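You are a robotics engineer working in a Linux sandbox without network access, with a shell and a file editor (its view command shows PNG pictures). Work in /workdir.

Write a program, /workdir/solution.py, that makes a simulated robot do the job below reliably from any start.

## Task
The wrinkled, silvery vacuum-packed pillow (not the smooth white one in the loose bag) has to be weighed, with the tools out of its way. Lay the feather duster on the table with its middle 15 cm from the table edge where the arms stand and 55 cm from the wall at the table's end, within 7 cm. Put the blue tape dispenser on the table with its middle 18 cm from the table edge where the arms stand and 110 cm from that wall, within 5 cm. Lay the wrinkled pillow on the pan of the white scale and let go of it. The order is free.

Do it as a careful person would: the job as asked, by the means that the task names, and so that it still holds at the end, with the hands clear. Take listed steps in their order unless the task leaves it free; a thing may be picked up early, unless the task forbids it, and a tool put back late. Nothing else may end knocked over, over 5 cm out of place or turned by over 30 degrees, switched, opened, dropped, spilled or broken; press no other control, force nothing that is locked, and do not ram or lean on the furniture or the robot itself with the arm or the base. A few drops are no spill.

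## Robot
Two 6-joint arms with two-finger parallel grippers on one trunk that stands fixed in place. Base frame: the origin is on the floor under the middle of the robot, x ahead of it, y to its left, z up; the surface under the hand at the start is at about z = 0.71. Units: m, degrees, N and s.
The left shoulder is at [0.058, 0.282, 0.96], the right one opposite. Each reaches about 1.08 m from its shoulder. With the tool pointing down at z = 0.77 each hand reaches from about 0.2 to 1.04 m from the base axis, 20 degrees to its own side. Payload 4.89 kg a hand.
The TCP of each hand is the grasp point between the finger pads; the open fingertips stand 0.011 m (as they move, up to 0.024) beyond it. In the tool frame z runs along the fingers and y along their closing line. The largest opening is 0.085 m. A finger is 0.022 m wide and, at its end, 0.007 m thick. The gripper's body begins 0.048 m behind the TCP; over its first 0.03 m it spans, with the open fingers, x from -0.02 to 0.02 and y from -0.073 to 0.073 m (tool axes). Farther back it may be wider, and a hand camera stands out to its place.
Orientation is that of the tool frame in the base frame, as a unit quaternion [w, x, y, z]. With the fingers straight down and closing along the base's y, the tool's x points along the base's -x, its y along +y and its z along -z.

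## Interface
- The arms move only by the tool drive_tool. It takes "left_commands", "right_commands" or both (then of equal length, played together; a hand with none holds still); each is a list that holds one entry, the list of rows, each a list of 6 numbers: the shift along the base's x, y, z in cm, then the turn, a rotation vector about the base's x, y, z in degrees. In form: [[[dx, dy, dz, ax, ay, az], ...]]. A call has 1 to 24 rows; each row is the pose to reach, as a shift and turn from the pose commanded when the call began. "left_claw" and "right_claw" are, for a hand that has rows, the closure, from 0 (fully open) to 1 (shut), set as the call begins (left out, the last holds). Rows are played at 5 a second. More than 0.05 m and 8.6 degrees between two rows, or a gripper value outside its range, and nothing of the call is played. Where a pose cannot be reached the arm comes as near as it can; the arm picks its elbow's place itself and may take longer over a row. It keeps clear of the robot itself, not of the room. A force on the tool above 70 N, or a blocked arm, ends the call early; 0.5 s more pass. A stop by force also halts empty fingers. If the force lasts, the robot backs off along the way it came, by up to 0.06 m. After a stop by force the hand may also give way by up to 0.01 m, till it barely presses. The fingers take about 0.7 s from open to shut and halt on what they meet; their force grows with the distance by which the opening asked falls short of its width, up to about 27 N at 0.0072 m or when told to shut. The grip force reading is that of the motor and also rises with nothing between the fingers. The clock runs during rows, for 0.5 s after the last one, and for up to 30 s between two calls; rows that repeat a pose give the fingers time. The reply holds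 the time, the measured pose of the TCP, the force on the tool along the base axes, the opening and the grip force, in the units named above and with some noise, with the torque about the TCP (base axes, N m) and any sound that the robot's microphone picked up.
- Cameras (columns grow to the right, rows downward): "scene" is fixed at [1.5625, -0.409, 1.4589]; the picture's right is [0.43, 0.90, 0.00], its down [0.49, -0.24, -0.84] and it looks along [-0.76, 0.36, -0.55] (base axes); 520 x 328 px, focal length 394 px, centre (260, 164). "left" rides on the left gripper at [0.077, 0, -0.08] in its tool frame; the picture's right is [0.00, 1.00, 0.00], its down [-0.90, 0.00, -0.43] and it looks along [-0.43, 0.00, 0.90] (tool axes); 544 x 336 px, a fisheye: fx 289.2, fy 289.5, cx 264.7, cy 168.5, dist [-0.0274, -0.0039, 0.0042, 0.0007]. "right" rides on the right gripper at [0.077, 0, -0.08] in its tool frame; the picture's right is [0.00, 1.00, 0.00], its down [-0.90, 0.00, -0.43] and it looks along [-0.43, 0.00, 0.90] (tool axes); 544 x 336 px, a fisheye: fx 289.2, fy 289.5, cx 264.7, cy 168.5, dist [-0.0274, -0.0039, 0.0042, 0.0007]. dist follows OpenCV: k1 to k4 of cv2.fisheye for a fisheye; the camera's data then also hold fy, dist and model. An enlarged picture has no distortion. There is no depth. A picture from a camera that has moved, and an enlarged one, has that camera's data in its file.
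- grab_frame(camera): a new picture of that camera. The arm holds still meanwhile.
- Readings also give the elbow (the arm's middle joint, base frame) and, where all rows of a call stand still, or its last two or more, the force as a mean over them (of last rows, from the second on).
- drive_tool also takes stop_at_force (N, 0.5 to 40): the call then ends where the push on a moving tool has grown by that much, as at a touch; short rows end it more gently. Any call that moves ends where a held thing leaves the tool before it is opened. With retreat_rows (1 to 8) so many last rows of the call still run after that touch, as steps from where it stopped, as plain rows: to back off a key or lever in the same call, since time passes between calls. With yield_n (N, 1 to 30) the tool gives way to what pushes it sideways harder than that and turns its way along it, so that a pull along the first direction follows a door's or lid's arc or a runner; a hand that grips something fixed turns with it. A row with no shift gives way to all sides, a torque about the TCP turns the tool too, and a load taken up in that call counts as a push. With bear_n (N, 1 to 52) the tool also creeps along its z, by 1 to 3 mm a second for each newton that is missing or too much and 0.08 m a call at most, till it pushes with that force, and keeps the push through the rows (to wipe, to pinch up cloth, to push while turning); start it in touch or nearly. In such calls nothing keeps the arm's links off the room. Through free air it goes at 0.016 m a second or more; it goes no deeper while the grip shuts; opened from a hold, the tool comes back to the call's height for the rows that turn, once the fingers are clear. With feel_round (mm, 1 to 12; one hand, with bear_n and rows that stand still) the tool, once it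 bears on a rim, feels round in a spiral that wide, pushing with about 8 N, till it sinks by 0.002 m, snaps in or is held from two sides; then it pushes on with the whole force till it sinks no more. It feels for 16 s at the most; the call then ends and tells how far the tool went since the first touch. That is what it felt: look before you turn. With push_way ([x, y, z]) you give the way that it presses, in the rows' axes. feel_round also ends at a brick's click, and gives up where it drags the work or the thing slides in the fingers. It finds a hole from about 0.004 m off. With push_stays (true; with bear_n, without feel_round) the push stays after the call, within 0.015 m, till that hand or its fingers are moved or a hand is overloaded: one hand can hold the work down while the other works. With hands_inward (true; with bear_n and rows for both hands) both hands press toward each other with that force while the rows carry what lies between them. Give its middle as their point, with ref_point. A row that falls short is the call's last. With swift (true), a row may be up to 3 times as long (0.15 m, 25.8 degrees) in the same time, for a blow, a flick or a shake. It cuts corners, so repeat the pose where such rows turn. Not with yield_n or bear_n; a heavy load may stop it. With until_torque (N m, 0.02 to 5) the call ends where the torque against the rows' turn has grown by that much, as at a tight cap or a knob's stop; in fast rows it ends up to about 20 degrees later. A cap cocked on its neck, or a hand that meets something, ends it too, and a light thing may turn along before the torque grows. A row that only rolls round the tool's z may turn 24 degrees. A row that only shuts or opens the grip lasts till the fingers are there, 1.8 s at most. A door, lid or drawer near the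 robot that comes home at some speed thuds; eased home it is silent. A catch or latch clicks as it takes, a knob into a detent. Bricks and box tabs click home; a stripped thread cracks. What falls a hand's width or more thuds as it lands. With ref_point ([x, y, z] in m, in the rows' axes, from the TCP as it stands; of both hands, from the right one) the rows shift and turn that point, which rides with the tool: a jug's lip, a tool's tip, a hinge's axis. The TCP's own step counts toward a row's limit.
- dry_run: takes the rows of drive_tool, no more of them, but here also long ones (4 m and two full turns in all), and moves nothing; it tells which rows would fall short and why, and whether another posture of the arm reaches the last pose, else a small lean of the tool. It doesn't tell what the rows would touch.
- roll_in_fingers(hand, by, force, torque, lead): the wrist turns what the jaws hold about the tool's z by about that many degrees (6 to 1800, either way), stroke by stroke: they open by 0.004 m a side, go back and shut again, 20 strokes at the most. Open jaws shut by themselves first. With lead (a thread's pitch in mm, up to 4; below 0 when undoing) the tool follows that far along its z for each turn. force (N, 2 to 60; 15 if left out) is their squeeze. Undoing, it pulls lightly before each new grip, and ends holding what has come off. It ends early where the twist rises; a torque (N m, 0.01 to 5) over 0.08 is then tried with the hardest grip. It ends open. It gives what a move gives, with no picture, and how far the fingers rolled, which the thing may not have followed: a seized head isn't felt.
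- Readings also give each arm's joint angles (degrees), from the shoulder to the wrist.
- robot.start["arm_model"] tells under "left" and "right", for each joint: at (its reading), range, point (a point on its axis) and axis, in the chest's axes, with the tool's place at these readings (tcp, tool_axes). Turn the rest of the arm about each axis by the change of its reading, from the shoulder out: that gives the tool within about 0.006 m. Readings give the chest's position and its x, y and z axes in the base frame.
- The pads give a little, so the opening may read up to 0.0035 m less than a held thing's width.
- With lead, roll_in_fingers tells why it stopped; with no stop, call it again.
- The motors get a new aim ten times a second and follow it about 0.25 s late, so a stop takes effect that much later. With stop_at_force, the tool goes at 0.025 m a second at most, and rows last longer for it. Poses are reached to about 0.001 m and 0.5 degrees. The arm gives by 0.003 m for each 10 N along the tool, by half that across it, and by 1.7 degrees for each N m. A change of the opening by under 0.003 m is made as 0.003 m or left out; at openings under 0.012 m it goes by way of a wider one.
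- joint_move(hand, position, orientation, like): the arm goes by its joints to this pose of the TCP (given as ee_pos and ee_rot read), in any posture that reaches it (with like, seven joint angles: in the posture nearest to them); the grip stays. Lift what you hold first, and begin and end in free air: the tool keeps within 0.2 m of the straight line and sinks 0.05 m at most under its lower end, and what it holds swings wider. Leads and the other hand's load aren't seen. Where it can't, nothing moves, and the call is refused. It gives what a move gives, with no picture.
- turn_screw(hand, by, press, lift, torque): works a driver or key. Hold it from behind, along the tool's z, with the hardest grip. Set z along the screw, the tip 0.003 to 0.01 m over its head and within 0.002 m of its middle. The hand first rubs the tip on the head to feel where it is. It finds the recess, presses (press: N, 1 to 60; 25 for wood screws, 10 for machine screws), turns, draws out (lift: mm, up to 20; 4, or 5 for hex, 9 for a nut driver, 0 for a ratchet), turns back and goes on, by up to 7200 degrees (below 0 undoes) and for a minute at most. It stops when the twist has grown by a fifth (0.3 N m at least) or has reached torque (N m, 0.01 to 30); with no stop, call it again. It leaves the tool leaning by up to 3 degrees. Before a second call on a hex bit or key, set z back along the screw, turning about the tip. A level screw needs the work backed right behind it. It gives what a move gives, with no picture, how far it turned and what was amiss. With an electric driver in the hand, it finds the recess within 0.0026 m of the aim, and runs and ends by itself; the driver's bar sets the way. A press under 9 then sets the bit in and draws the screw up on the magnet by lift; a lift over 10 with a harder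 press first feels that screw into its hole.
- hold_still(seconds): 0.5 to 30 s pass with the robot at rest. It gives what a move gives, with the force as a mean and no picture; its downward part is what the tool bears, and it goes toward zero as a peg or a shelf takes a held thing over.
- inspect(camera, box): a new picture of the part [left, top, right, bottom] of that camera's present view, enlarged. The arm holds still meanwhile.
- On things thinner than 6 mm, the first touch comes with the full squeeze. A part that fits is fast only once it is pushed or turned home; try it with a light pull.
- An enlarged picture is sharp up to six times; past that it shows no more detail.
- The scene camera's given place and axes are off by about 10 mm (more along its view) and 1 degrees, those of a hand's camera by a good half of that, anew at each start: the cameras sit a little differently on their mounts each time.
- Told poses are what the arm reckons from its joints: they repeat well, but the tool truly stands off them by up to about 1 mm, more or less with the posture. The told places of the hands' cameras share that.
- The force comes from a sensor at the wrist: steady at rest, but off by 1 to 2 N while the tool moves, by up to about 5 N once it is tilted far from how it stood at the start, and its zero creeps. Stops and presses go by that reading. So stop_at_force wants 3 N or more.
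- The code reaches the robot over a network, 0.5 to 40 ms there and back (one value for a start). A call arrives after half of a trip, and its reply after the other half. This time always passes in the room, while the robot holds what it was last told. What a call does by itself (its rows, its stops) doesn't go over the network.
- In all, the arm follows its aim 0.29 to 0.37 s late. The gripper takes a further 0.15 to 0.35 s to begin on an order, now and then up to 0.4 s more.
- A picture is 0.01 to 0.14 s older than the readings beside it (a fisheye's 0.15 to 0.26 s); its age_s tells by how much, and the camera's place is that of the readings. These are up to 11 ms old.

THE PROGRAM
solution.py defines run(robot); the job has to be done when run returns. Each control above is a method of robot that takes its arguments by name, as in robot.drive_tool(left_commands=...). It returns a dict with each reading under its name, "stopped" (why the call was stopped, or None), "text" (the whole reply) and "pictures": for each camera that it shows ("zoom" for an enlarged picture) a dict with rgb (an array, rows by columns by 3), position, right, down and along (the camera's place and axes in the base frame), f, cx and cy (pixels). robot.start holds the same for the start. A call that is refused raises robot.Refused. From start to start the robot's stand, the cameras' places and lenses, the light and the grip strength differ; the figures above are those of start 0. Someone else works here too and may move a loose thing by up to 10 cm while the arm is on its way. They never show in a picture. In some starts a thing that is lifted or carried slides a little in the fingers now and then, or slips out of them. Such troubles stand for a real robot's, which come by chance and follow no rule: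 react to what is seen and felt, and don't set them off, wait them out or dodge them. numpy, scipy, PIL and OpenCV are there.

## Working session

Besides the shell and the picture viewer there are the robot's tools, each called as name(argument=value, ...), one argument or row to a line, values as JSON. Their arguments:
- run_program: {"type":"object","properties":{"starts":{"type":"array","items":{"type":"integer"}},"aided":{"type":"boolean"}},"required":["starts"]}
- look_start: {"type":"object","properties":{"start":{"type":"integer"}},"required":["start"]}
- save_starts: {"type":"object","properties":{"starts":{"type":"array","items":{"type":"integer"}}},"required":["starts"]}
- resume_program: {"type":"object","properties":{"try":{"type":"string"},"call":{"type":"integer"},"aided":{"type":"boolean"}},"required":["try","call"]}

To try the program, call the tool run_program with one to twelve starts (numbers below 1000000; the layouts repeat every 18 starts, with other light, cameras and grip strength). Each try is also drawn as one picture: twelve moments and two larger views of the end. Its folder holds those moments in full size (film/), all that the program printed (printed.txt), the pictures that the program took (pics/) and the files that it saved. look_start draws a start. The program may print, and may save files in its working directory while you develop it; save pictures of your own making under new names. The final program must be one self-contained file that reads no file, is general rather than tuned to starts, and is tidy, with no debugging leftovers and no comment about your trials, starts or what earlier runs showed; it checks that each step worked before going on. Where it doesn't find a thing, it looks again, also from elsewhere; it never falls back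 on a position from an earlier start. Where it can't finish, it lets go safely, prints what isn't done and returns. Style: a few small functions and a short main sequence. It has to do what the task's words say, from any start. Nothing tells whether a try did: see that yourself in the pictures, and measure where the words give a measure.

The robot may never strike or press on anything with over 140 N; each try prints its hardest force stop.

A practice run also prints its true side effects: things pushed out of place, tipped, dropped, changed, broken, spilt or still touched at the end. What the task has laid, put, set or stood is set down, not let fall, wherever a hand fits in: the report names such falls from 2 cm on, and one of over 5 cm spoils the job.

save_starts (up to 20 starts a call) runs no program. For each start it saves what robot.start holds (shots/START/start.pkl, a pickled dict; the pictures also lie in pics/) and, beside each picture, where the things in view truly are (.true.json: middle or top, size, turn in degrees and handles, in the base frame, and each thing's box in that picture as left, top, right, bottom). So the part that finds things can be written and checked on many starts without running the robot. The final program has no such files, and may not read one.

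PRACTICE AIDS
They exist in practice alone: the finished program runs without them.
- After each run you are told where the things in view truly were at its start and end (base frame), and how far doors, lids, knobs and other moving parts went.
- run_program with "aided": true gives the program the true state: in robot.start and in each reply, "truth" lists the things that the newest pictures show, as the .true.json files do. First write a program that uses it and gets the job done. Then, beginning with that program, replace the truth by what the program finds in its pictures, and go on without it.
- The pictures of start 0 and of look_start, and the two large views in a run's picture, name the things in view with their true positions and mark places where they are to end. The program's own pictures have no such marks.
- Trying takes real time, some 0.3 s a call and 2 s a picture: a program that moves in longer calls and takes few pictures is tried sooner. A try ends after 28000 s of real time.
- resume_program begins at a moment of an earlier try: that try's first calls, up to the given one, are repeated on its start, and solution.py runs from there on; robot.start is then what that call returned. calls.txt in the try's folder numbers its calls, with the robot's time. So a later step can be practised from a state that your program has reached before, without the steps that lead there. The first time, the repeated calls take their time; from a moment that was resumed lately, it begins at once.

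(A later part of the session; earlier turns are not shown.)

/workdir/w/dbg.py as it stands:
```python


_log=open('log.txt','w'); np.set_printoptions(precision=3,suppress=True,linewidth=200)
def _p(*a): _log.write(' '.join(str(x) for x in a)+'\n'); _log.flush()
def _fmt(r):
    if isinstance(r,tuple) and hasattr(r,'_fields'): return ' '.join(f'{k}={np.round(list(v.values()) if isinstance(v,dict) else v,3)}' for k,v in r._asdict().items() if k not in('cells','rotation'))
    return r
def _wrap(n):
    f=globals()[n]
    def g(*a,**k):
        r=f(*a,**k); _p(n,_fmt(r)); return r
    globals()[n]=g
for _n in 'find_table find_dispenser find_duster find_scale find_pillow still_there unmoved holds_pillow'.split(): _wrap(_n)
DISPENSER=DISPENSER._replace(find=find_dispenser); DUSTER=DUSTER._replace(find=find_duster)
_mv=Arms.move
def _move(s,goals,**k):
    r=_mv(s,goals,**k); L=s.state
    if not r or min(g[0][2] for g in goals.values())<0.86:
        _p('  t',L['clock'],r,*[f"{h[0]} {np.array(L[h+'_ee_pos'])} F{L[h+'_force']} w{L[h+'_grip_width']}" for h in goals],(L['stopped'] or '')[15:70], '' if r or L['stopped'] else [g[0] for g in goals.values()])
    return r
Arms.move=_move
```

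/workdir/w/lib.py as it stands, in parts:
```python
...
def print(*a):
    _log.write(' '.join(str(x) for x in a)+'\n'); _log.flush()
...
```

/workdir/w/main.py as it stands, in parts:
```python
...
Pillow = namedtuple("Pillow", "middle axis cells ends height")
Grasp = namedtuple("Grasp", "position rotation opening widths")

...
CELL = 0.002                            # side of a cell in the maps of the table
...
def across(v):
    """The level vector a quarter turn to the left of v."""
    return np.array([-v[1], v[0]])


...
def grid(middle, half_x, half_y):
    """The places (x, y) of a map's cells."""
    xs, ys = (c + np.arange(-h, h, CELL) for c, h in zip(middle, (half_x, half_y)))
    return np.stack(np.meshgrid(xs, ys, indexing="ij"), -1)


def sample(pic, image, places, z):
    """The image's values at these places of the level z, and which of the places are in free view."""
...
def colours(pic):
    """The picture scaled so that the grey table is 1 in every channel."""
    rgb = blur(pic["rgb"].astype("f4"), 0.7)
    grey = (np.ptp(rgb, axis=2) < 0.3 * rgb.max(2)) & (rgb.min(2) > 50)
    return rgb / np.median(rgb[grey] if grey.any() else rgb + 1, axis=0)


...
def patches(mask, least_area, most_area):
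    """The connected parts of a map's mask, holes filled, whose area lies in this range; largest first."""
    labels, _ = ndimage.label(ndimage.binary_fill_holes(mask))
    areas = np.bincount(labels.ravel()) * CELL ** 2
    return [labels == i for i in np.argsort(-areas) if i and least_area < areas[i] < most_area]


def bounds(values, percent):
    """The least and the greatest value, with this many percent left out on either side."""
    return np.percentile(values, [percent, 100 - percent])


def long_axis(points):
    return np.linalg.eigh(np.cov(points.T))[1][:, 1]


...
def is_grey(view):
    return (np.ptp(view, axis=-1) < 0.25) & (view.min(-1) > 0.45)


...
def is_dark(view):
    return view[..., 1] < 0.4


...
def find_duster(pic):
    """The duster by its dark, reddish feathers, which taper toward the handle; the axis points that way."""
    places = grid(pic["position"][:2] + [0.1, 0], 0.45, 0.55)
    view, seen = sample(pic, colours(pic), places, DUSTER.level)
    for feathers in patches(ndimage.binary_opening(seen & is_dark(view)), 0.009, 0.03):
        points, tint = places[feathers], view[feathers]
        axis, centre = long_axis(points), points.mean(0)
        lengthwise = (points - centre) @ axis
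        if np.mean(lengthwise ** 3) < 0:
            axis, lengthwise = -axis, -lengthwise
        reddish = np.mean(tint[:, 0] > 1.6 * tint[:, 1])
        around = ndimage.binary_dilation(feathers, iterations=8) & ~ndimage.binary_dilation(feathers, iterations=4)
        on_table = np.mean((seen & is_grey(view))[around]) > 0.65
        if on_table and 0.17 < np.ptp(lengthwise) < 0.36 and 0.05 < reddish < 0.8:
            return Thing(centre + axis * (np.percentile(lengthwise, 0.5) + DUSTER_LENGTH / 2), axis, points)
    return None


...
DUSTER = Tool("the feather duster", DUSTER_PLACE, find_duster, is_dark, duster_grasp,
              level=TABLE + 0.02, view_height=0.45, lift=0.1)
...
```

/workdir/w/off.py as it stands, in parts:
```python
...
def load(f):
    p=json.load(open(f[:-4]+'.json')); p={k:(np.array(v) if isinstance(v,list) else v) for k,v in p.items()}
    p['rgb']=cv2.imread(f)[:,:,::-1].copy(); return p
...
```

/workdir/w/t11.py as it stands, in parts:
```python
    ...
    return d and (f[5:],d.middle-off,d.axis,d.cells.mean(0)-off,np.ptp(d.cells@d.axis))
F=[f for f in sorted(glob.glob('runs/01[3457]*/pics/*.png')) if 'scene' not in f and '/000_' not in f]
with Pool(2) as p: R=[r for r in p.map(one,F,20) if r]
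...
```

```bash
cd /workdir && cat > w/t12.py <<'EOF'
import sys; sys.path.insert(0,'w')
from main import *; from off import *; from cache import OFF
from multiprocessing import Pool
np.set_printoptions(precision=3,suppress=True,linewidth=200)
def cands(pic):
    places = grid(pic["position"][:2] + [0.1, 0], 0.45, 0.55)
    view, seen = sample(pic, colours(pic), places, DUSTER.level)
    for feathers in patches(ndimage.binary_opening(seen & is_dark(view)), 0.009, 0.03):
        points, tint = places[feathers], view[feathers]
        axis, centre = long_axis(points), points.mean(0)
        lengthwise = (points - centre) @ axis
        reddish = np.mean(tint[:, 0] > 1.6 * tint[:, 1])
        around = ndimage.binary_dilation(feathers, iterations=8) & ~ndimage.binary_dilation(feathers, iterations=4)
        g=np.mean((seen & is_grey(view))[around]); s=np.mean(seen[around]); 
        w=np.ptp(bounds((points-centre)@across(axis),1))
        yield centre,g,s,np.ptp(lengthwise),reddish,w,feathers.sum()*CELL**2, np.mean(tint[:,1]), np.mean(tint[:,0]>1.25*tint[:,2])
def one(f):
    p=load(f)
    if not 1.12<p['position'][2]<1.2: return []
    off=np.array(OFF[int(f.split('start')[1].split('/')[0])%18])
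    return [(f,c[0]-off,*c[1:]) for c in cands(p)]
F=[f for f in sorted(glob.glob('runs/01[3457]*/pics/*.png')) if 'scene' not in f and '/000_' not in f]
with Pool(2) as p: R=sum(p.map(one,F,20),[])
import pickle; pickle.dump(R,open('w/cands.pkl','wb'))
T=[r for r in R if r[1][0]<1.0 and r[1][1]>-0.12 and r[1][0]>0.3 and r[1][1]<0.5]
Fa=[r for r in R if not any(r is t for t in T)]
print('grey seen len red w area green warm')
for n,G in(('true',T),('false',Fa)):
    A=np.array([r[2:] for r in G]); print(n,len(G)); print(np.percentile(A,[0,2,10,50,90,98,100],axis=0))
for r in Fa:
    if r[2]>0.55 and r[5]>0.03: print(r[0][5:],r[1],np.array(r[2:]))
EOF
OMP_NUM_THREADS=1 python w/t12.py
```

```text
grey seen len red w area green warm
true 275
[[0.694 0.707 0.128 0.082 0.065 0.009 0.162 0.395]
 [0.716 0.727 0.137 0.15  0.07  0.009 0.172 0.46 ]
 [0.823 0.832 0.219 0.207 0.071 0.015 0.181 0.533]
 [0.998 1.    0.282 0.236 0.078 0.018 0.201 0.696]
 [1.    1.    0.292 0.346 0.099 0.022 0.229 0.789]
 [1.    1.    0.298 0.517 0.108 0.023 0.24  0.834]
 [1.    1.    0.309 0.561 0.122 0.024 0.258 0.857]]
false 281
[[0.167 0.498 0.158 0.    0.041 0.009 0.162 0.   ]
 [0.351 0.51  0.191 0.    0.044 0.009 0.198 0.065]
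 [0.454 0.554 0.223 0.036 0.05  0.01  0.246 0.165]
 [0.564 0.772 0.297 0.601 0.076 0.014 0.275 0.673]
 [0.735 1.    0.402 0.999 0.111 0.027 0.37  1.   ]
 [0.783 1.    0.463 1.    0.137 0.029 0.374 1.   ]
 [0.835 1.    0.67  1.    0.173 0.03  0.383 1.   ]]
013_start100/pics/003_left.png [0.18  0.269] [0.558 0.634 0.356 0.508 0.113 0.027 0.247 0.6  ]
013_start100/pics/068_left.png [0.214 0.132] [0.559 0.566 0.26  0.637 0.054 0.011 0.271 0.706]
013_start100/pics/082_right.png [ 1.16  -0.344] [0.734 1.    0.303 0.053 0.102 0.015 0.261 0.18 ]
013_start101/pics/008_right.png [ 1.153 -0.332] [0.783 1.    0.297 0.037 0.076 0.013 0.261 0.192]
013_start101/pics/043_right.png [ 1.152 -0.33 ] [0.783 1.    0.297 0.038 0.077 0.013 0.26  0.158]
013_start101/pics/068_left.png [0.206 0.109] [0.557 0.557 0.314 0.652 0.056 0.014 0.273 0.717]
013_start102/pics/068_left.png [0.218 0.115] [0.577 0.597 0.294 0.64  0.049 0.011 0.288 0.742]
013_start102/pics/082_right.png [ 1.18  -0.338] [0.716 0.969 0.315 0.06  0.089 0.018 0.267 0.23 ]
013_start103/pics/069_left.png [0.207 0.135] [0.568 0.568 0.263 0.613 0.056 0.012 0.255 0.658]
013_start103/pics/080_right.png [ 1.157 -0.   ] [0.835 1.    0.296 1.    0.042 0.012 0.354 1.   ]
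013_start103/pics/083_right.png [ 1.181 -0.006] [0.694 1.    0.336 0.988 0.083 0.021 0.359 1.   ]
013_start103/pics/083_right.png [ 1.171 -0.367] [0.746 1.    0.362 0.078 0.089 0.017 0.263 0.192]
013_start103/pics/111_left.png [1.179 0.252] [0.687 0.905 0.364 0.967 0.102 0.027 0.367 0.988]
013_start103/pics/141_right.png [ 1.183 -0.53 ] [0.587 1.    0.164 0.108 0.102 0.012 0.282 0.151]
013_start103/pics/161_right.png [ 0.196 -0.152] [0.618 0.637 0.264 0.733 0.073 0.012 0.266 0.784]
013_start103/pics/164_right.png [ 0.198 -0.146] [0.575 0.585 0.228 0.719 0.071 0.011 0.263 0.784]
013_start103/pics/167_right.png [ 0.199 -0.157] [0.596 0.596 0.236 0.643 0.075 0.014 0.28  0.7  ]
013_start104/pics/003_left.png [0.182 0.179] [0.567 0.678 0.41  0.545 0.108 0.029 0.268 0.646]
013_start104/pics/008_left.png [ 1.173 -0.329] [0.808 1.    0.317 0.059 0.066 0.014 0.266 0.165]
013_start104/pics/008_left.png [1.187 0.056] [0.574 1.    0.262 0.999 0.062 0.01  0.366 1.   ]
013_start104/pics/043_left.png [ 1.173 -0.33 ] [0.799 1.    0.317 0.05  0.065 0.014 0.265 0.166]
013_start104/pics/046_left.png [1.245 0.336] [0.696 1.    0.192 0.983 0.122 0.014 0.374 1.   ]
013_start104/pics/068_left.png [0.212 0.11 ] [0.551 0.552 0.316 0.616 0.045 0.012 0.291 0.671]
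013_start104/pics/086_left.png [1.189 0.055] [0.551 1.    0.251 1.    0.077 0.013 0.371 1.   ]
013_start104/pics/086_left.png [ 1.181 -0.364] [0.693 1.    0.203 0.047 0.079 0.012 0.273 0.203]
013_start104/pics/106_left.png [0.214 0.046] [0.554 0.556 0.293 0.675 0.043 0.009 0.307 0.719]
013_start104/pics/117_left.png [1.253 0.339] [0.685 1.    0.192 0.987 0.132 0.013 0.378 1.   ]
013_start104/pics/124_left.png [ 1.179 -0.338] [0.728 1.    0.223 0.035 0.072 0.012 0.273 0.155]
013_start104/pics/171_right.png [ 0.198 -0.152] [0.565 0.57  0.297 0.772 0.069 0.013 0.268 0.814]
013_start104/pics/174_right.png [ 0.199 -0.146] [0.56  0.571 0.265 0.776 0.071 0.013 0.278 0.825]
013_start104/pics/177_right.png [ 0.199 -0.158] [0.576 0.577 0.282 0.728 0.076 0.015 0.287 0.806]
013_start105/pics/068_left.png [0.208 0.108] [0.584 0.594 0.3   0.623 0.051 0.012 0.286 0.673]
013_start105/pics/078_right.png [ 1.164 -0.357] [0.687 1.    0.192 0.056 0.073 0.01  0.254 0.187]
013_start105/pics/082_right.png [ 1.192 -0.006] [0.586 0.864 0.331 0.994 0.102 0.023 0.359 1.   ]
013_start105/pics/082_right.png [ 1.168 -0.33 ] [0.58  0.769 0.366 0.055 0.082 0.017 0.244 0.187]
013_start106/pics/008_left.png [ 1.158 -0.335] [0.751 1.    0.307 0.05  0.081 0.015 0.272 0.202]
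013_start106/pics/008_left.png [1.176 0.031] [0.678 1.    0.273 0.997 0.074 0.013 0.369 1.   ]
013_start106/pics/043_left.png [ 1.158 -0.334] [0.759 1.    0.307 0.041 0.081 0.015 0.268 0.192]
013_start106/pics/043_left.png [1.177 0.038] [0.655 1.    0.273 0.999 0.071 0.012 0.366 1.   ]
013_start106/pics/068_left.png [0.206 0.109] [0.553 0.553 0.314 0.636 0.051 0.013 0.277 0.694]
013_start106/pics/085_left.png [1.177 0.029] [0.675 1.    0.279 1.    0.088 0.017 0.368 1.   ]
013_start106/pics/085_left.png [ 1.163 -0.347] [0.725 1.    0.303 0.038 0.094 0.015 0.271 0.166]
013_start107/pics/004_right.png [ 0.176 -0.114] [0.561 0.601 0.412 0.34  0.102 0.029 0.28  0.442]
013_start107/pics/078_right.png [ 1.165 -0.371] [0.689 1.    0.206 0.055 0.069 0.01  0.262 0.23 ]
013_start107/pics/082_right.png [ 1.168 -0.333] [0.564 0.77  0.311 0.079 0.076 0.016 0.264 0.226]
014_start108/pics/004_right.png [ 0.178 -0.064] [0.551 0.608 0.41  0.287 0.104 0.029 0.274 0.345]
014_start108/pics/070_left.png [0.22  0.112] [0.568 0.601 0.265 0.607 0.053 0.011 0.274 0.726]
014_start108/pics/081_right.png [ 1.178 -0.353] [0.715 1.    0.297 0.035 0.091 0.015 0.266 0.148]
014_start108/pics/131_right.png [ 0.202 -0.146] [0.563 0.605 0.36  0.381 0.079 0.016 0.261 0.464]
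014_start108/pics/137_left.png [0.22  0.126] [0.573 0.6   0.272 0.59  0.053 0.012 0.266 0.692]
014_start109/pics/070_left.png [0.207 0.104] [0.554 0.574 0.327 0.622 0.052 0.014 0.282 0.715]
014_start109/pics/081_left.png [1.152 0.021] [0.689 1.    0.293 1.    0.056 0.013 0.367 1.   ]
014_start109/pics/085_left.png [1.176 0.012] [0.682 1.    0.334 0.988 0.097 0.022 0.363 1.   ]
014_start109/pics/085_left.png [ 1.16  -0.331] [0.717 1.    0.31  0.05  0.097 0.015 0.273 0.172]
014_start109/pics/137_left.png [0.208 0.116] [0.551 0.566 0.334 0.601 0.05  0.014 0.28  0.688]
014_start110/pics/008_right.png [ 1.183 -0.334] [0.754 0.991 0.372 0.042 0.088 0.02  0.241 0.2  ]
014_start110/pics/070_left.png [0.209 0.13 ] [0.558 0.558 0.266 0.605 0.047 0.01  0.275 0.688]
014_start110/pics/074_right.png [0.231 0.085] [0.569 0.569 0.239 0.611 0.049 0.009 0.271 0.697]
014_start110/pics/084_right.png [ 1.176 -0.361] [0.687 1.    0.196 0.044 0.075 0.01  0.246 0.214]
014_start110/pics/088_right.png [ 1.173 -0.321] [0.567 0.708 0.363 0.05  0.064 0.016 0.245 0.16 ]
014_start110/pics/167_right.png [ 0.224 -0.176] [0.591 0.591 0.245 0.634 0.074 0.013 0.271 0.729]
014_start110/pics/174_left.png [0.209 0.146] [0.554 0.554 0.269 0.605 0.047 0.01  0.273 0.687]
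014_start110/pics/177_right.png [0.23  0.085] [0.564 0.564 0.241 0.61  0.049 0.009 0.261 0.697]
014_start111/pics/003_left.png [0.181 0.183] [0.55  0.654 0.398 0.571 0.114 0.03  0.271 0.605]
014_start111/pics/008_right.png [ 1.173 -0.329] [0.796 1.    0.304 0.045 0.056 0.011 0.259 0.152]
014_start111/pics/070_left.png [0.216 0.099] [0.555 0.555 0.306 0.642 0.05  0.012 0.293 0.677]
014_start111/pics/088_right.png [ 1.186 -0.367] [0.671 1.    0.198 0.056 0.079 0.011 0.258 0.156]
014_start111/pics/131_right.png [ 0.214 -0.186] [0.569 0.569 0.289 0.74  0.067 0.013 0.292 0.833]
014_start111/pics/137_left.png [0.214 0.115] [0.557 0.557 0.31  0.641 0.053 0.013 0.284 0.674]
014_start112/pics/004_right.png [ 0.173 -0.119] [0.57  0.586 0.414 0.336 0.099 0.028 0.282 0.407]
014_start112/pics/081_right.png [ 1.162 -0.369] [0.699 1.    0.198 0.047 0.068 0.01  0.265 0.176]
014_start112/pics/085_right.png [ 1.168 -0.335] [0.571 0.791 0.323 0.052 0.083 0.017 0.261 0.152]
014_start113/pics/004_right.png [ 0.172 -0.071] [0.557 0.604 0.407 0.36  0.089 0.023 0.275 0.449]
014_start113/pics/081_right.png [ 1.159 -0.37 ] [0.72  1.    0.208 0.041 0.111 0.013 0.27  0.151]
014_start113/pics/131_right.png [ 0.188 -0.151] [0.552 0.59  0.353 0.416 0.076 0.015 0.27  0.531]
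014_start113/pics/137_left.png [0.215 0.133] [0.607 0.614 0.273 0.604 0.056 0.012 0.286 0.75 ]
014_start114/pics/004_right.png [ 0.166 -0.172] [0.567 0.567 0.414 0.454 0.091 0.024 0.294 0.531]
014_start114/pics/059_left.png [1.274 0.328] [0.701 1.    0.203 0.987 0.135 0.014 0.372 0.999]
014_start114/pics/100_right.png [ 1.147 -0.334] [0.597 0.83  0.325 0.06  0.097 0.017 0.262 0.173]
014_start115/pics/070_left.png [0.203 0.119] [0.563 0.563 0.268 0.593 0.053 0.012 0.261 0.673]
014_start115/pics/081_right.png [1.156 0.003] [0.593 1.    0.295 0.998 0.061 0.013 0.37  1.   ]
014_start115/pics/081_right.png [ 1.15  -0.378] [0.692 1.    0.223 0.036 0.067 0.009 0.26  0.194]
014_start115/pics/084_right.png [ 1.178 -0.018] [0.685 0.917 0.365 0.977 0.097 0.024 0.36  1.   ]
014_start115/pics/084_right.png [ 1.16  -0.349] [0.744 0.949 0.372 0.059 0.095 0.017 0.259 0.247]
014_start115/pics/131_right.png [ 0.2   -0.177] [0.593 0.595 0.24  0.657 0.07  0.012 0.303 0.72 ]
014_start115/pics/137_left.png [0.204 0.137] [0.558 0.558 0.269 0.597 0.05  0.011 0.256 0.666]
015_start118/pics/112_left.png [0.211 0.132] [0.569 0.569 0.259 0.612 0.054 0.011 0.254 0.667]
015_start118/pics/125_right.png [ 1.171 -0.347] [0.751 1.    0.362 0.044 0.091 0.017 0.265 0.175]
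015_start118/pics/161_right.png [ 1.172 -0.344] [0.763 1.    0.366 0.051 0.093 0.018 0.274 0.168]
015_start118/pics/203_right.png [ 0.201 -0.167] [0.582 0.582 0.245 0.662 0.064 0.011 0.28  0.762]
015_start118/pics/210_left.png [0.213 0.149] [0.561 0.561 0.262 0.597 0.05  0.011 0.252 0.653]
015_start119/pics/008_left.png [1.174 0.022] [0.679 1.    0.339 0.986 0.075 0.017 0.354 1.   ]
015_start119/pics/008_left.png [ 1.163 -0.314] [0.762 1.    0.351 0.075 0.076 0.016 0.257 0.253]
015_start119/pics/065_left.png [1.175 0.036] [0.637 1.    0.292 0.996 0.074 0.015 0.361 1.   ]
015_start119/pics/065_left.png [ 1.161 -0.307] [0.758 1.    0.302 0.066 0.076 0.015 0.262 0.249]
015_start119/pics/112_left.png [0.216 0.111] [0.555 0.555 0.312 0.616 0.05  0.013 0.275 0.711]
015_start119/pics/125_left.png [1.158 0.043] [0.684 1.    0.275 0.999 0.056 0.013 0.362 1.   ]
015_start119/pics/128_left.png [1.183 0.025] [0.687 1.    0.329 0.991 0.1   0.023 0.358 1.   ]
015_start119/pics/128_left.png [ 1.172 -0.327] [0.768 1.    0.358 0.055 0.098 0.018 0.263 0.217]
015_start119/pics/158_left.png [1.153 0.097] [0.716 1.    0.25  0.998 0.045 0.01  0.366 1.   ]
015_start119/pics/161_left.png [1.178 0.084] [0.671 1.    0.282 0.999 0.082 0.019 0.36  1.   ]
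015_start119/pics/161_left.png [ 1.171 -0.312] [0.657 1.    0.225 0.071 0.089 0.014 0.251 0.308]
015_start119/pics/203_right.png [ 0.213 -0.18 ] [0.574 0.574 0.293 0.723 0.073 0.015 0.284 0.831]
015_start119/pics/209_left.png [0.215 0.127] [0.553 0.553 0.316 0.608 0.051 0.014 0.268 0.702]
015_start120/pics/004_right.png [ 0.176 -0.119] [0.571 0.571 0.407 0.34  0.102 0.029 0.273 0.4  ]
015_start120/pics/076_right.png [0.207 0.057] [0.592 0.605 0.288 0.663 0.064 0.014 0.29  0.754]
015_start121/pics/069_left.png [1.253 0.335] [0.765 0.813 0.292 0.977 0.148 0.029 0.338 0.994]
015_start121/pics/087_left.png [1.214 0.263] [0.696 0.843 0.296 0.989 0.105 0.02  0.366 0.999]
015_start121/pics/091_left.png [1.226 0.284] [0.675 0.797 0.288 0.995 0.128 0.025 0.369 1.   ]
015_start121/pics/113_left.png [0.215 0.139] [0.563 0.563 0.267 0.584 0.054 0.012 0.255 0.661]
015_start121/pics/126_right.png [ 1.172 -0.339] [0.79  1.    0.355 0.062 0.077 0.014 0.258 0.172]
015_start121/pics/162_right.png [ 1.172 -0.343] [0.696 0.928 0.3   0.051 0.079 0.015 0.261 0.151]
015_start121/pics/172_right.png [ 1.175 -0.356] [0.697 1.    0.234 0.052 0.077 0.011 0.255 0.182]
015_start121/pics/233_right.png [ 0.207 -0.161] [0.581 0.581 0.248 0.645 0.065 0.012 0.277 0.724]
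015_start121/pics/240_left.png [0.214 0.156] [0.567 0.567 0.27  0.576 0.055 0.012 0.258 0.635]
015_start122/pics/008_right.png [ 1.158 -0.338] [0.748 1.    0.351 0.065 0.07  0.014 0.248 0.247]
015_start122/pics/008_right.png [ 1.166 -0.067] [0.661 1.    0.207 0.986 0.067 0.009 0.367 1.   ]
015_start122/pics/065_right.png [ 1.162 -0.367] [0.704 1.    0.244 0.063 0.073 0.011 0.246 0.196]
015_start122/pics/065_right.png [ 1.166 -0.068] [0.637 1.    0.209 0.973 0.069 0.009 0.366 1.   ]
015_start122/pics/086_left.png [1.22  0.243] [0.755 0.775 0.301 0.986 0.141 0.029 0.353 0.998]
015_start122/pics/111_left.png [0.205 0.096] [0.553 0.553 0.31  0.642 0.051 0.013 0.265 0.718]
015_start122/pics/114_left.png [0.209 0.085] [0.551 0.551 0.295 0.654 0.044 0.01  0.277 0.707]
015_start122/pics/127_right.png [ 1.17  -0.363] [0.658 1.    0.198 0.049 0.094 0.013 0.251 0.192]
015_start122/pics/157_left.png [1.154 0.097] [0.726 1.    0.272 0.999 0.064 0.015 0.358 1.   ]
015_start122/pics/157_left.png [ 1.148 -0.328] [0.75  1.    0.268 0.039 0.071 0.012 0.251 0.209]
015_start122/pics/202_right.png [ 0.209 -0.19 ] [0.571 0.571 0.291 0.732 0.072 0.014 0.272 0.822]
015_start122/pics/208_left.png [0.205 0.111] [0.553 0.553 0.312 0.625 0.049 0.012 0.27  0.691]
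015_start122/pics/211_left.png [0.208 0.083] [0.553 0.553 0.297 0.643 0.045 0.011 0.27  0.695]
015_start123/pics/004_right.png [ 0.174 -0.116] [0.566 0.601 0.405 0.368 0.099 0.027 0.265 0.469]
015_start123/pics/076_right.png [0.203 0.058] [0.568 0.608 0.292 0.638 0.067 0.015 0.284 0.773]
015_start123/pics/125_left.png [0.201 0.123] [0.58  0.59  0.297 0.635 0.051 0.011 0.296 0.731]
015_start123/pics/135_right.png [ 1.159 -0.346] [0.698 1.    0.196 0.037 0.07  0.009 0.272 0.184]
015_start123/pics/139_right.png [ 1.162 -0.312] [0.584 0.784 0.305 0.051 0.078 0.015 0.264 0.199]
015_start123/pics/290_right.png [ 0.207 -0.161] [0.572 0.574 0.272 0.692 0.062 0.011 0.298 0.787]
015_start123/pics/296_left.png [0.202 0.139] [0.568 0.581 0.302 0.614 0.05  0.011 0.29  0.698]
015_start123/pics/299_left.png [0.203 0.116] [0.579 0.59  0.285 0.632 0.05  0.01  0.298 0.722]
017_start124/pics/008_left.png [ 1.167 -0.328] [0.735 1.    0.311 0.042 0.091 0.018 0.25  0.216]
017_start124/pics/008_left.png [1.187 0.036] [0.666 1.    0.273 1.    0.082 0.015 0.367 1.   ]
017_start124/pics/057_left.png [1.183 0.011] [0.744 1.    0.323 0.993 0.087 0.019 0.364 1.   ]
017_start124/pics/057_left.png [ 1.168 -0.327] [0.74  1.    0.313 0.044 0.09  0.018 0.251 0.184]
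017_start124/pics/061_left.png [1.251 0.294] [0.729 1.    0.26  0.98  0.149 0.025 0.37  0.994]
017_start124/pics/123_left.png [0.211 0.11 ] [0.555 0.555 0.31  0.639 0.05  0.012 0.283 0.708]
017_start124/pics/136_left.png [1.169 0.036] [0.603 1.    0.276 0.999 0.068 0.014 0.369 1.   ]
017_start124/pics/136_left.png [ 1.162 -0.36 ] [0.697 1.    0.193 0.041 0.075 0.01  0.249 0.256]
017_start124/pics/139_left.png [ 1.164 -0.326] [0.605 0.791 0.305 0.035 0.082 0.016 0.257 0.186]
017_start124/pics/169_left.png [1.169 0.124] [0.705 1.    0.255 0.993 0.071 0.014 0.363 1.   ]
017_start124/pics/169_left.png [ 1.163 -0.319] [0.764 1.    0.271 0.03  0.075 0.013 0.257 0.213]
017_start124/pics/172_left.png [1.193 0.107] [0.635 0.874 0.26  0.993 0.106 0.02  0.358 1.   ]
017_start124/pics/172_left.png [ 1.161 -0.269] [0.579 0.733 0.336 0.036 0.07  0.017 0.245 0.209]
017_start124/pics/214_right.png [ 0.208 -0.178] [0.569 0.569 0.292 0.73  0.072 0.014 0.282 0.821]
017_start124/pics/220_left.png [0.21  0.122] [0.556 0.556 0.316 0.606 0.051 0.014 0.274 0.702]
017_start124/pics/223_left.png [0.216 0.101] [0.551 0.551 0.298 0.644 0.041 0.01  0.28  0.725]
017_start125/pics/004_right.png [ 0.18  -0.119] [0.553 0.599 0.415 0.312 0.1   0.029 0.287 0.372]
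017_start125/pics/068_right.png [0.183 0.177] [0.558 0.567 0.569 0.36  0.08  0.025 0.269 0.427]
017_start125/pics/097_right.png [ 0.187 -0.108] [0.56  0.582 0.42  0.373 0.09  0.025 0.282 0.446]
017_start125/pics/104_right.png [ 1.165 -0.362] [0.75  1.    0.255 0.033 0.092 0.013 0.263 0.167]
017_start125/pics/107_right.png [ 1.154 -0.309] [0.631 0.795 0.305 0.045 0.069 0.014 0.254 0.117]
017_start125/pics/142_right.png [ 1.154 -0.35 ] [0.625 0.847 0.276 0.065 0.078 0.012 0.268 0.147]
017_start125/pics/196_left.png [0.202 0.131] [0.563 0.586 0.308 0.608 0.053 0.013 0.274 0.648]
017_start125/pics/199_right.png [0.183 0.173] [0.554 0.564 0.567 0.357 0.081 0.026 0.272 0.397]
017_start125/pics/216_right.png [ 0.189 -0.112] [0.564 0.578 0.42  0.383 0.089 0.024 0.277 0.456]
017_start125/pics/222_right.png [ 1.173 -0.178] [0.558 0.85  0.48  0.464 0.115 0.029 0.311 0.522]
017_start125/pics/274_left.png [0.202 0.119] [0.563 0.59  0.301 0.644 0.053 0.012 0.289 0.676]
017_start126/pics/104_right.png [0.208 0.058] [0.608 0.642 0.258 0.65  0.062 0.012 0.292 0.767]
017_start126/pics/115_right.png [ 0.178 -0.09 ] [0.559 0.613 0.403 0.321 0.093 0.025 0.27  0.381]
017_start126/pics/162_left.png [1.181 0.038] [0.568 0.812 0.308 0.986 0.081 0.018 0.358 1.   ]
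017_start126/pics/165_left.png [1.2   0.018] [0.601 0.76  0.358 0.889 0.118 0.027 0.349 0.922]
017_start126/pics/210_left.png [0.211 0.144] [0.564 0.593 0.279 0.591 0.051 0.012 0.277 0.722]
017_start126/pics/214_right.png [0.21  0.058] [0.584 0.614 0.261 0.641 0.059 0.011 0.295 0.756]
017_start126/pics/227_right.png [ 0.179 -0.092] [0.569 0.608 0.402 0.321 0.092 0.025 0.262 0.386]
017_start127/pics/131_left.png [1.165 0.05 ] [0.561 1.    0.274 0.999 0.074 0.015 0.372 1.   ]
017_start127/pics/134_left.png [ 1.161 -0.316] [0.61  0.797 0.316 0.043 0.09  0.017 0.26  0.16 ]
017_start127/pics/168_left.png [1.202 0.117] [0.56  1.    0.298 0.996 0.119 0.021 0.368 1.   ]
```

View /workdir/runs/013_start100/pics/082_right.png

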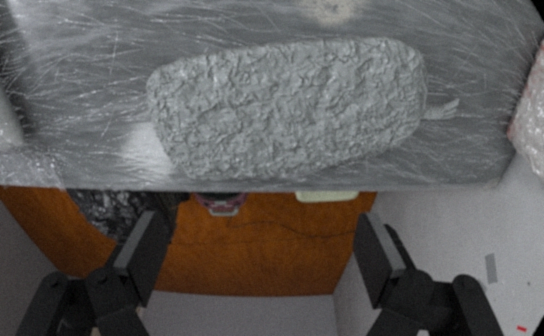

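```bash
cd /workdir && cat > w/t13.py <<'EOF'
import pickle,numpy as np
np.set_printoptions(precision=3,suppress=True,linewidth=200)
R=pickle.load(open('w/cands.pkl','rb'))
T=[r for r in R if r[1][0]<1.0 and r[1][1]>-0.12 and r[1][0]>0.3 and r[1][1]<0.5]
Fa=[r for r in R if not any(r is t for t in T)]
print('true ratio',np.percentile([r[2]/r[3] for r in T],[0,2,10,50]))
for r in sorted(T,key=lambda r:r[5])[:5]: print(r[0][5:],r[1],np.array(r[2:]))
F=[r for r in Fa if r[3]>0.68 and 0.03<r[5]<0.85]
print('false ratio',np.percentile([r[2]/r[3] for r in F],[50,90,98,100]))
F=[r for r in Fa if r[2]/r[3]>0.85]
print('false seen',np.percentile([r[3] for r in F if r[5]<0.85],[50,90,98,100]))
for r in F:
    if r[3]>0.62 and r[5]<0.85: print(r[0][5:],r[1],np.array(r[2:]))
EOF
python w/t13.py
```

```text
true ratio [0.913 0.958 0.99  0.999]
017_start126/pics/237_left.png [0.828 0.411] [0.83  0.832 0.222 0.082 0.077 0.013 0.212 0.75 ]
017_start126/pics/087_left.png [0.828 0.412] [0.811 0.828 0.223 0.088 0.08  0.014 0.199 0.689]
017_start126/pics/125_right.png [0.817 0.396] [0.72  0.738 0.279 0.115 0.108 0.02  0.195 0.668]
017_start126/pics/128_right.png [0.821 0.396] [0.714 0.737 0.281 0.118 0.106 0.02  0.194 0.656]
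013_start103/pics/137_left.png [ 0.372 -0.03 ] [0.993 1.    0.297 0.141 0.069 0.016 0.241 0.463]
false ratio [0.739 0.79  0.8   0.808]
false seen [0.571 0.606 0.636 0.678]
013_start100/pics/003_left.png [0.18  0.269] [0.558 0.634 0.356 0.508 0.113 0.027 0.247 0.6  ]
013_start103/pics/161_right.png [ 0.196 -0.152] [0.618 0.637 0.264 0.733 0.073 0.012 0.266 0.784]
013_start104/pics/127_left.png [ 1.169 -0.278] [0.625 0.678 0.332 0.021 0.048 0.013 0.248 0.118]
017_start126/pics/104_right.png [0.208 0.058] [0.608 0.642 0.258 0.65  0.062 0.012 0.292 0.767]
```

```bash
cd /workdir && python - <<'EOF'
s=open('w/main.py').read()
old="""        on_table = np.mean((seen & is_grey(view))[around]) > 0.65
"""
new="""        on_table = seen[around].mean() > 0.68 and is_grey(view)[around & seen].mean() > 0.85
"""
assert old in s
open('w/main.py','w').write(s.replace(old,new))
EOF
OMP_NUM_THREADS=1 python w/t11.py | fold -w 220; cat w/main.py w/dbg.py w/fault.py > solution.py
```

```text
824 256 111 116 wrong way 0 0
start err pct [0.006 0.008 0.013 0.036]
start118/pics/087_left.png [0.49 0.05] 0.29; start118/pics/090_left.png [0.49 0.05] 0.3; start119/pics/087_left.png [0.58 0.13] 0.28; start119/pics/090_left.png [0.58 0.13] 0.28; start121/pics/087_left.png [0.76 0.28] 0.
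28; start121/pics/091_left.png [0.76 0.28] 0.29; start122/pics/086_left.png [0.79 0.28] 0.28; start122/pics/090_left.png [0.79 0.28] 0.28; start123/pics/101_left.png [0.84 0.35] 0.28; start123/pics/104_left.png [0.84 0.3
5] 0.29; start125/pics/251_left.png [0.93 0.4 ] 0.28; start125/pics/254_left.png [0.93 0.4 ] 0.29; start126/pics/083_left.png [0.8  0.41] 0.28; start126/pics/087_left.png [0.83 0.41] 0.22; start126/pics/090_left.png [0.7
9 0.4 ] 0.28; start126/pics/094_left.png [0.76 0.4 ] 0.18; start126/pics/097_right.png [0.81 0.4 ] 0.28; start126/pics/101_right.png [0.78 0.39] 0.2; start126/pics/122_right.png [0.81 0.4 ] 0.28; start126/pics/125_right.
png [0.82 0.4 ] 0.28; start126/pics/128_right.png [0.82 0.4 ] 0.28; start126/pics/159_left.png [0.8  0.41] 0.28; start126/pics/162_left.png [0.8  0.41] 0.28; start126/pics/165_left.png [0.8  0.41] 0.28; start126/pics/217
_left.png [0.76 0.4 ] 0.18; start126/pics/220_right.png [0.77 0.39] 0.2; start126/pics/223_left.png [0.8 0.4] 0.28; start126/pics/233_right.png [0.81 0.4 ] 0.28; start126/pics/237_left.png [0.83 0.41] 0.22; 
```

```bash
cd /workdir && cp w/main.py solution.py && python -m pyflakes solution.py 2>&1 | head; python -c "import ast;ast.parse(open('solution.py').read())"; md5sum solution.py
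```

```text
python3.13: No module named pyflakes
c4b2aac2a5559dcf6ece830b002a3b70  solution.py
```

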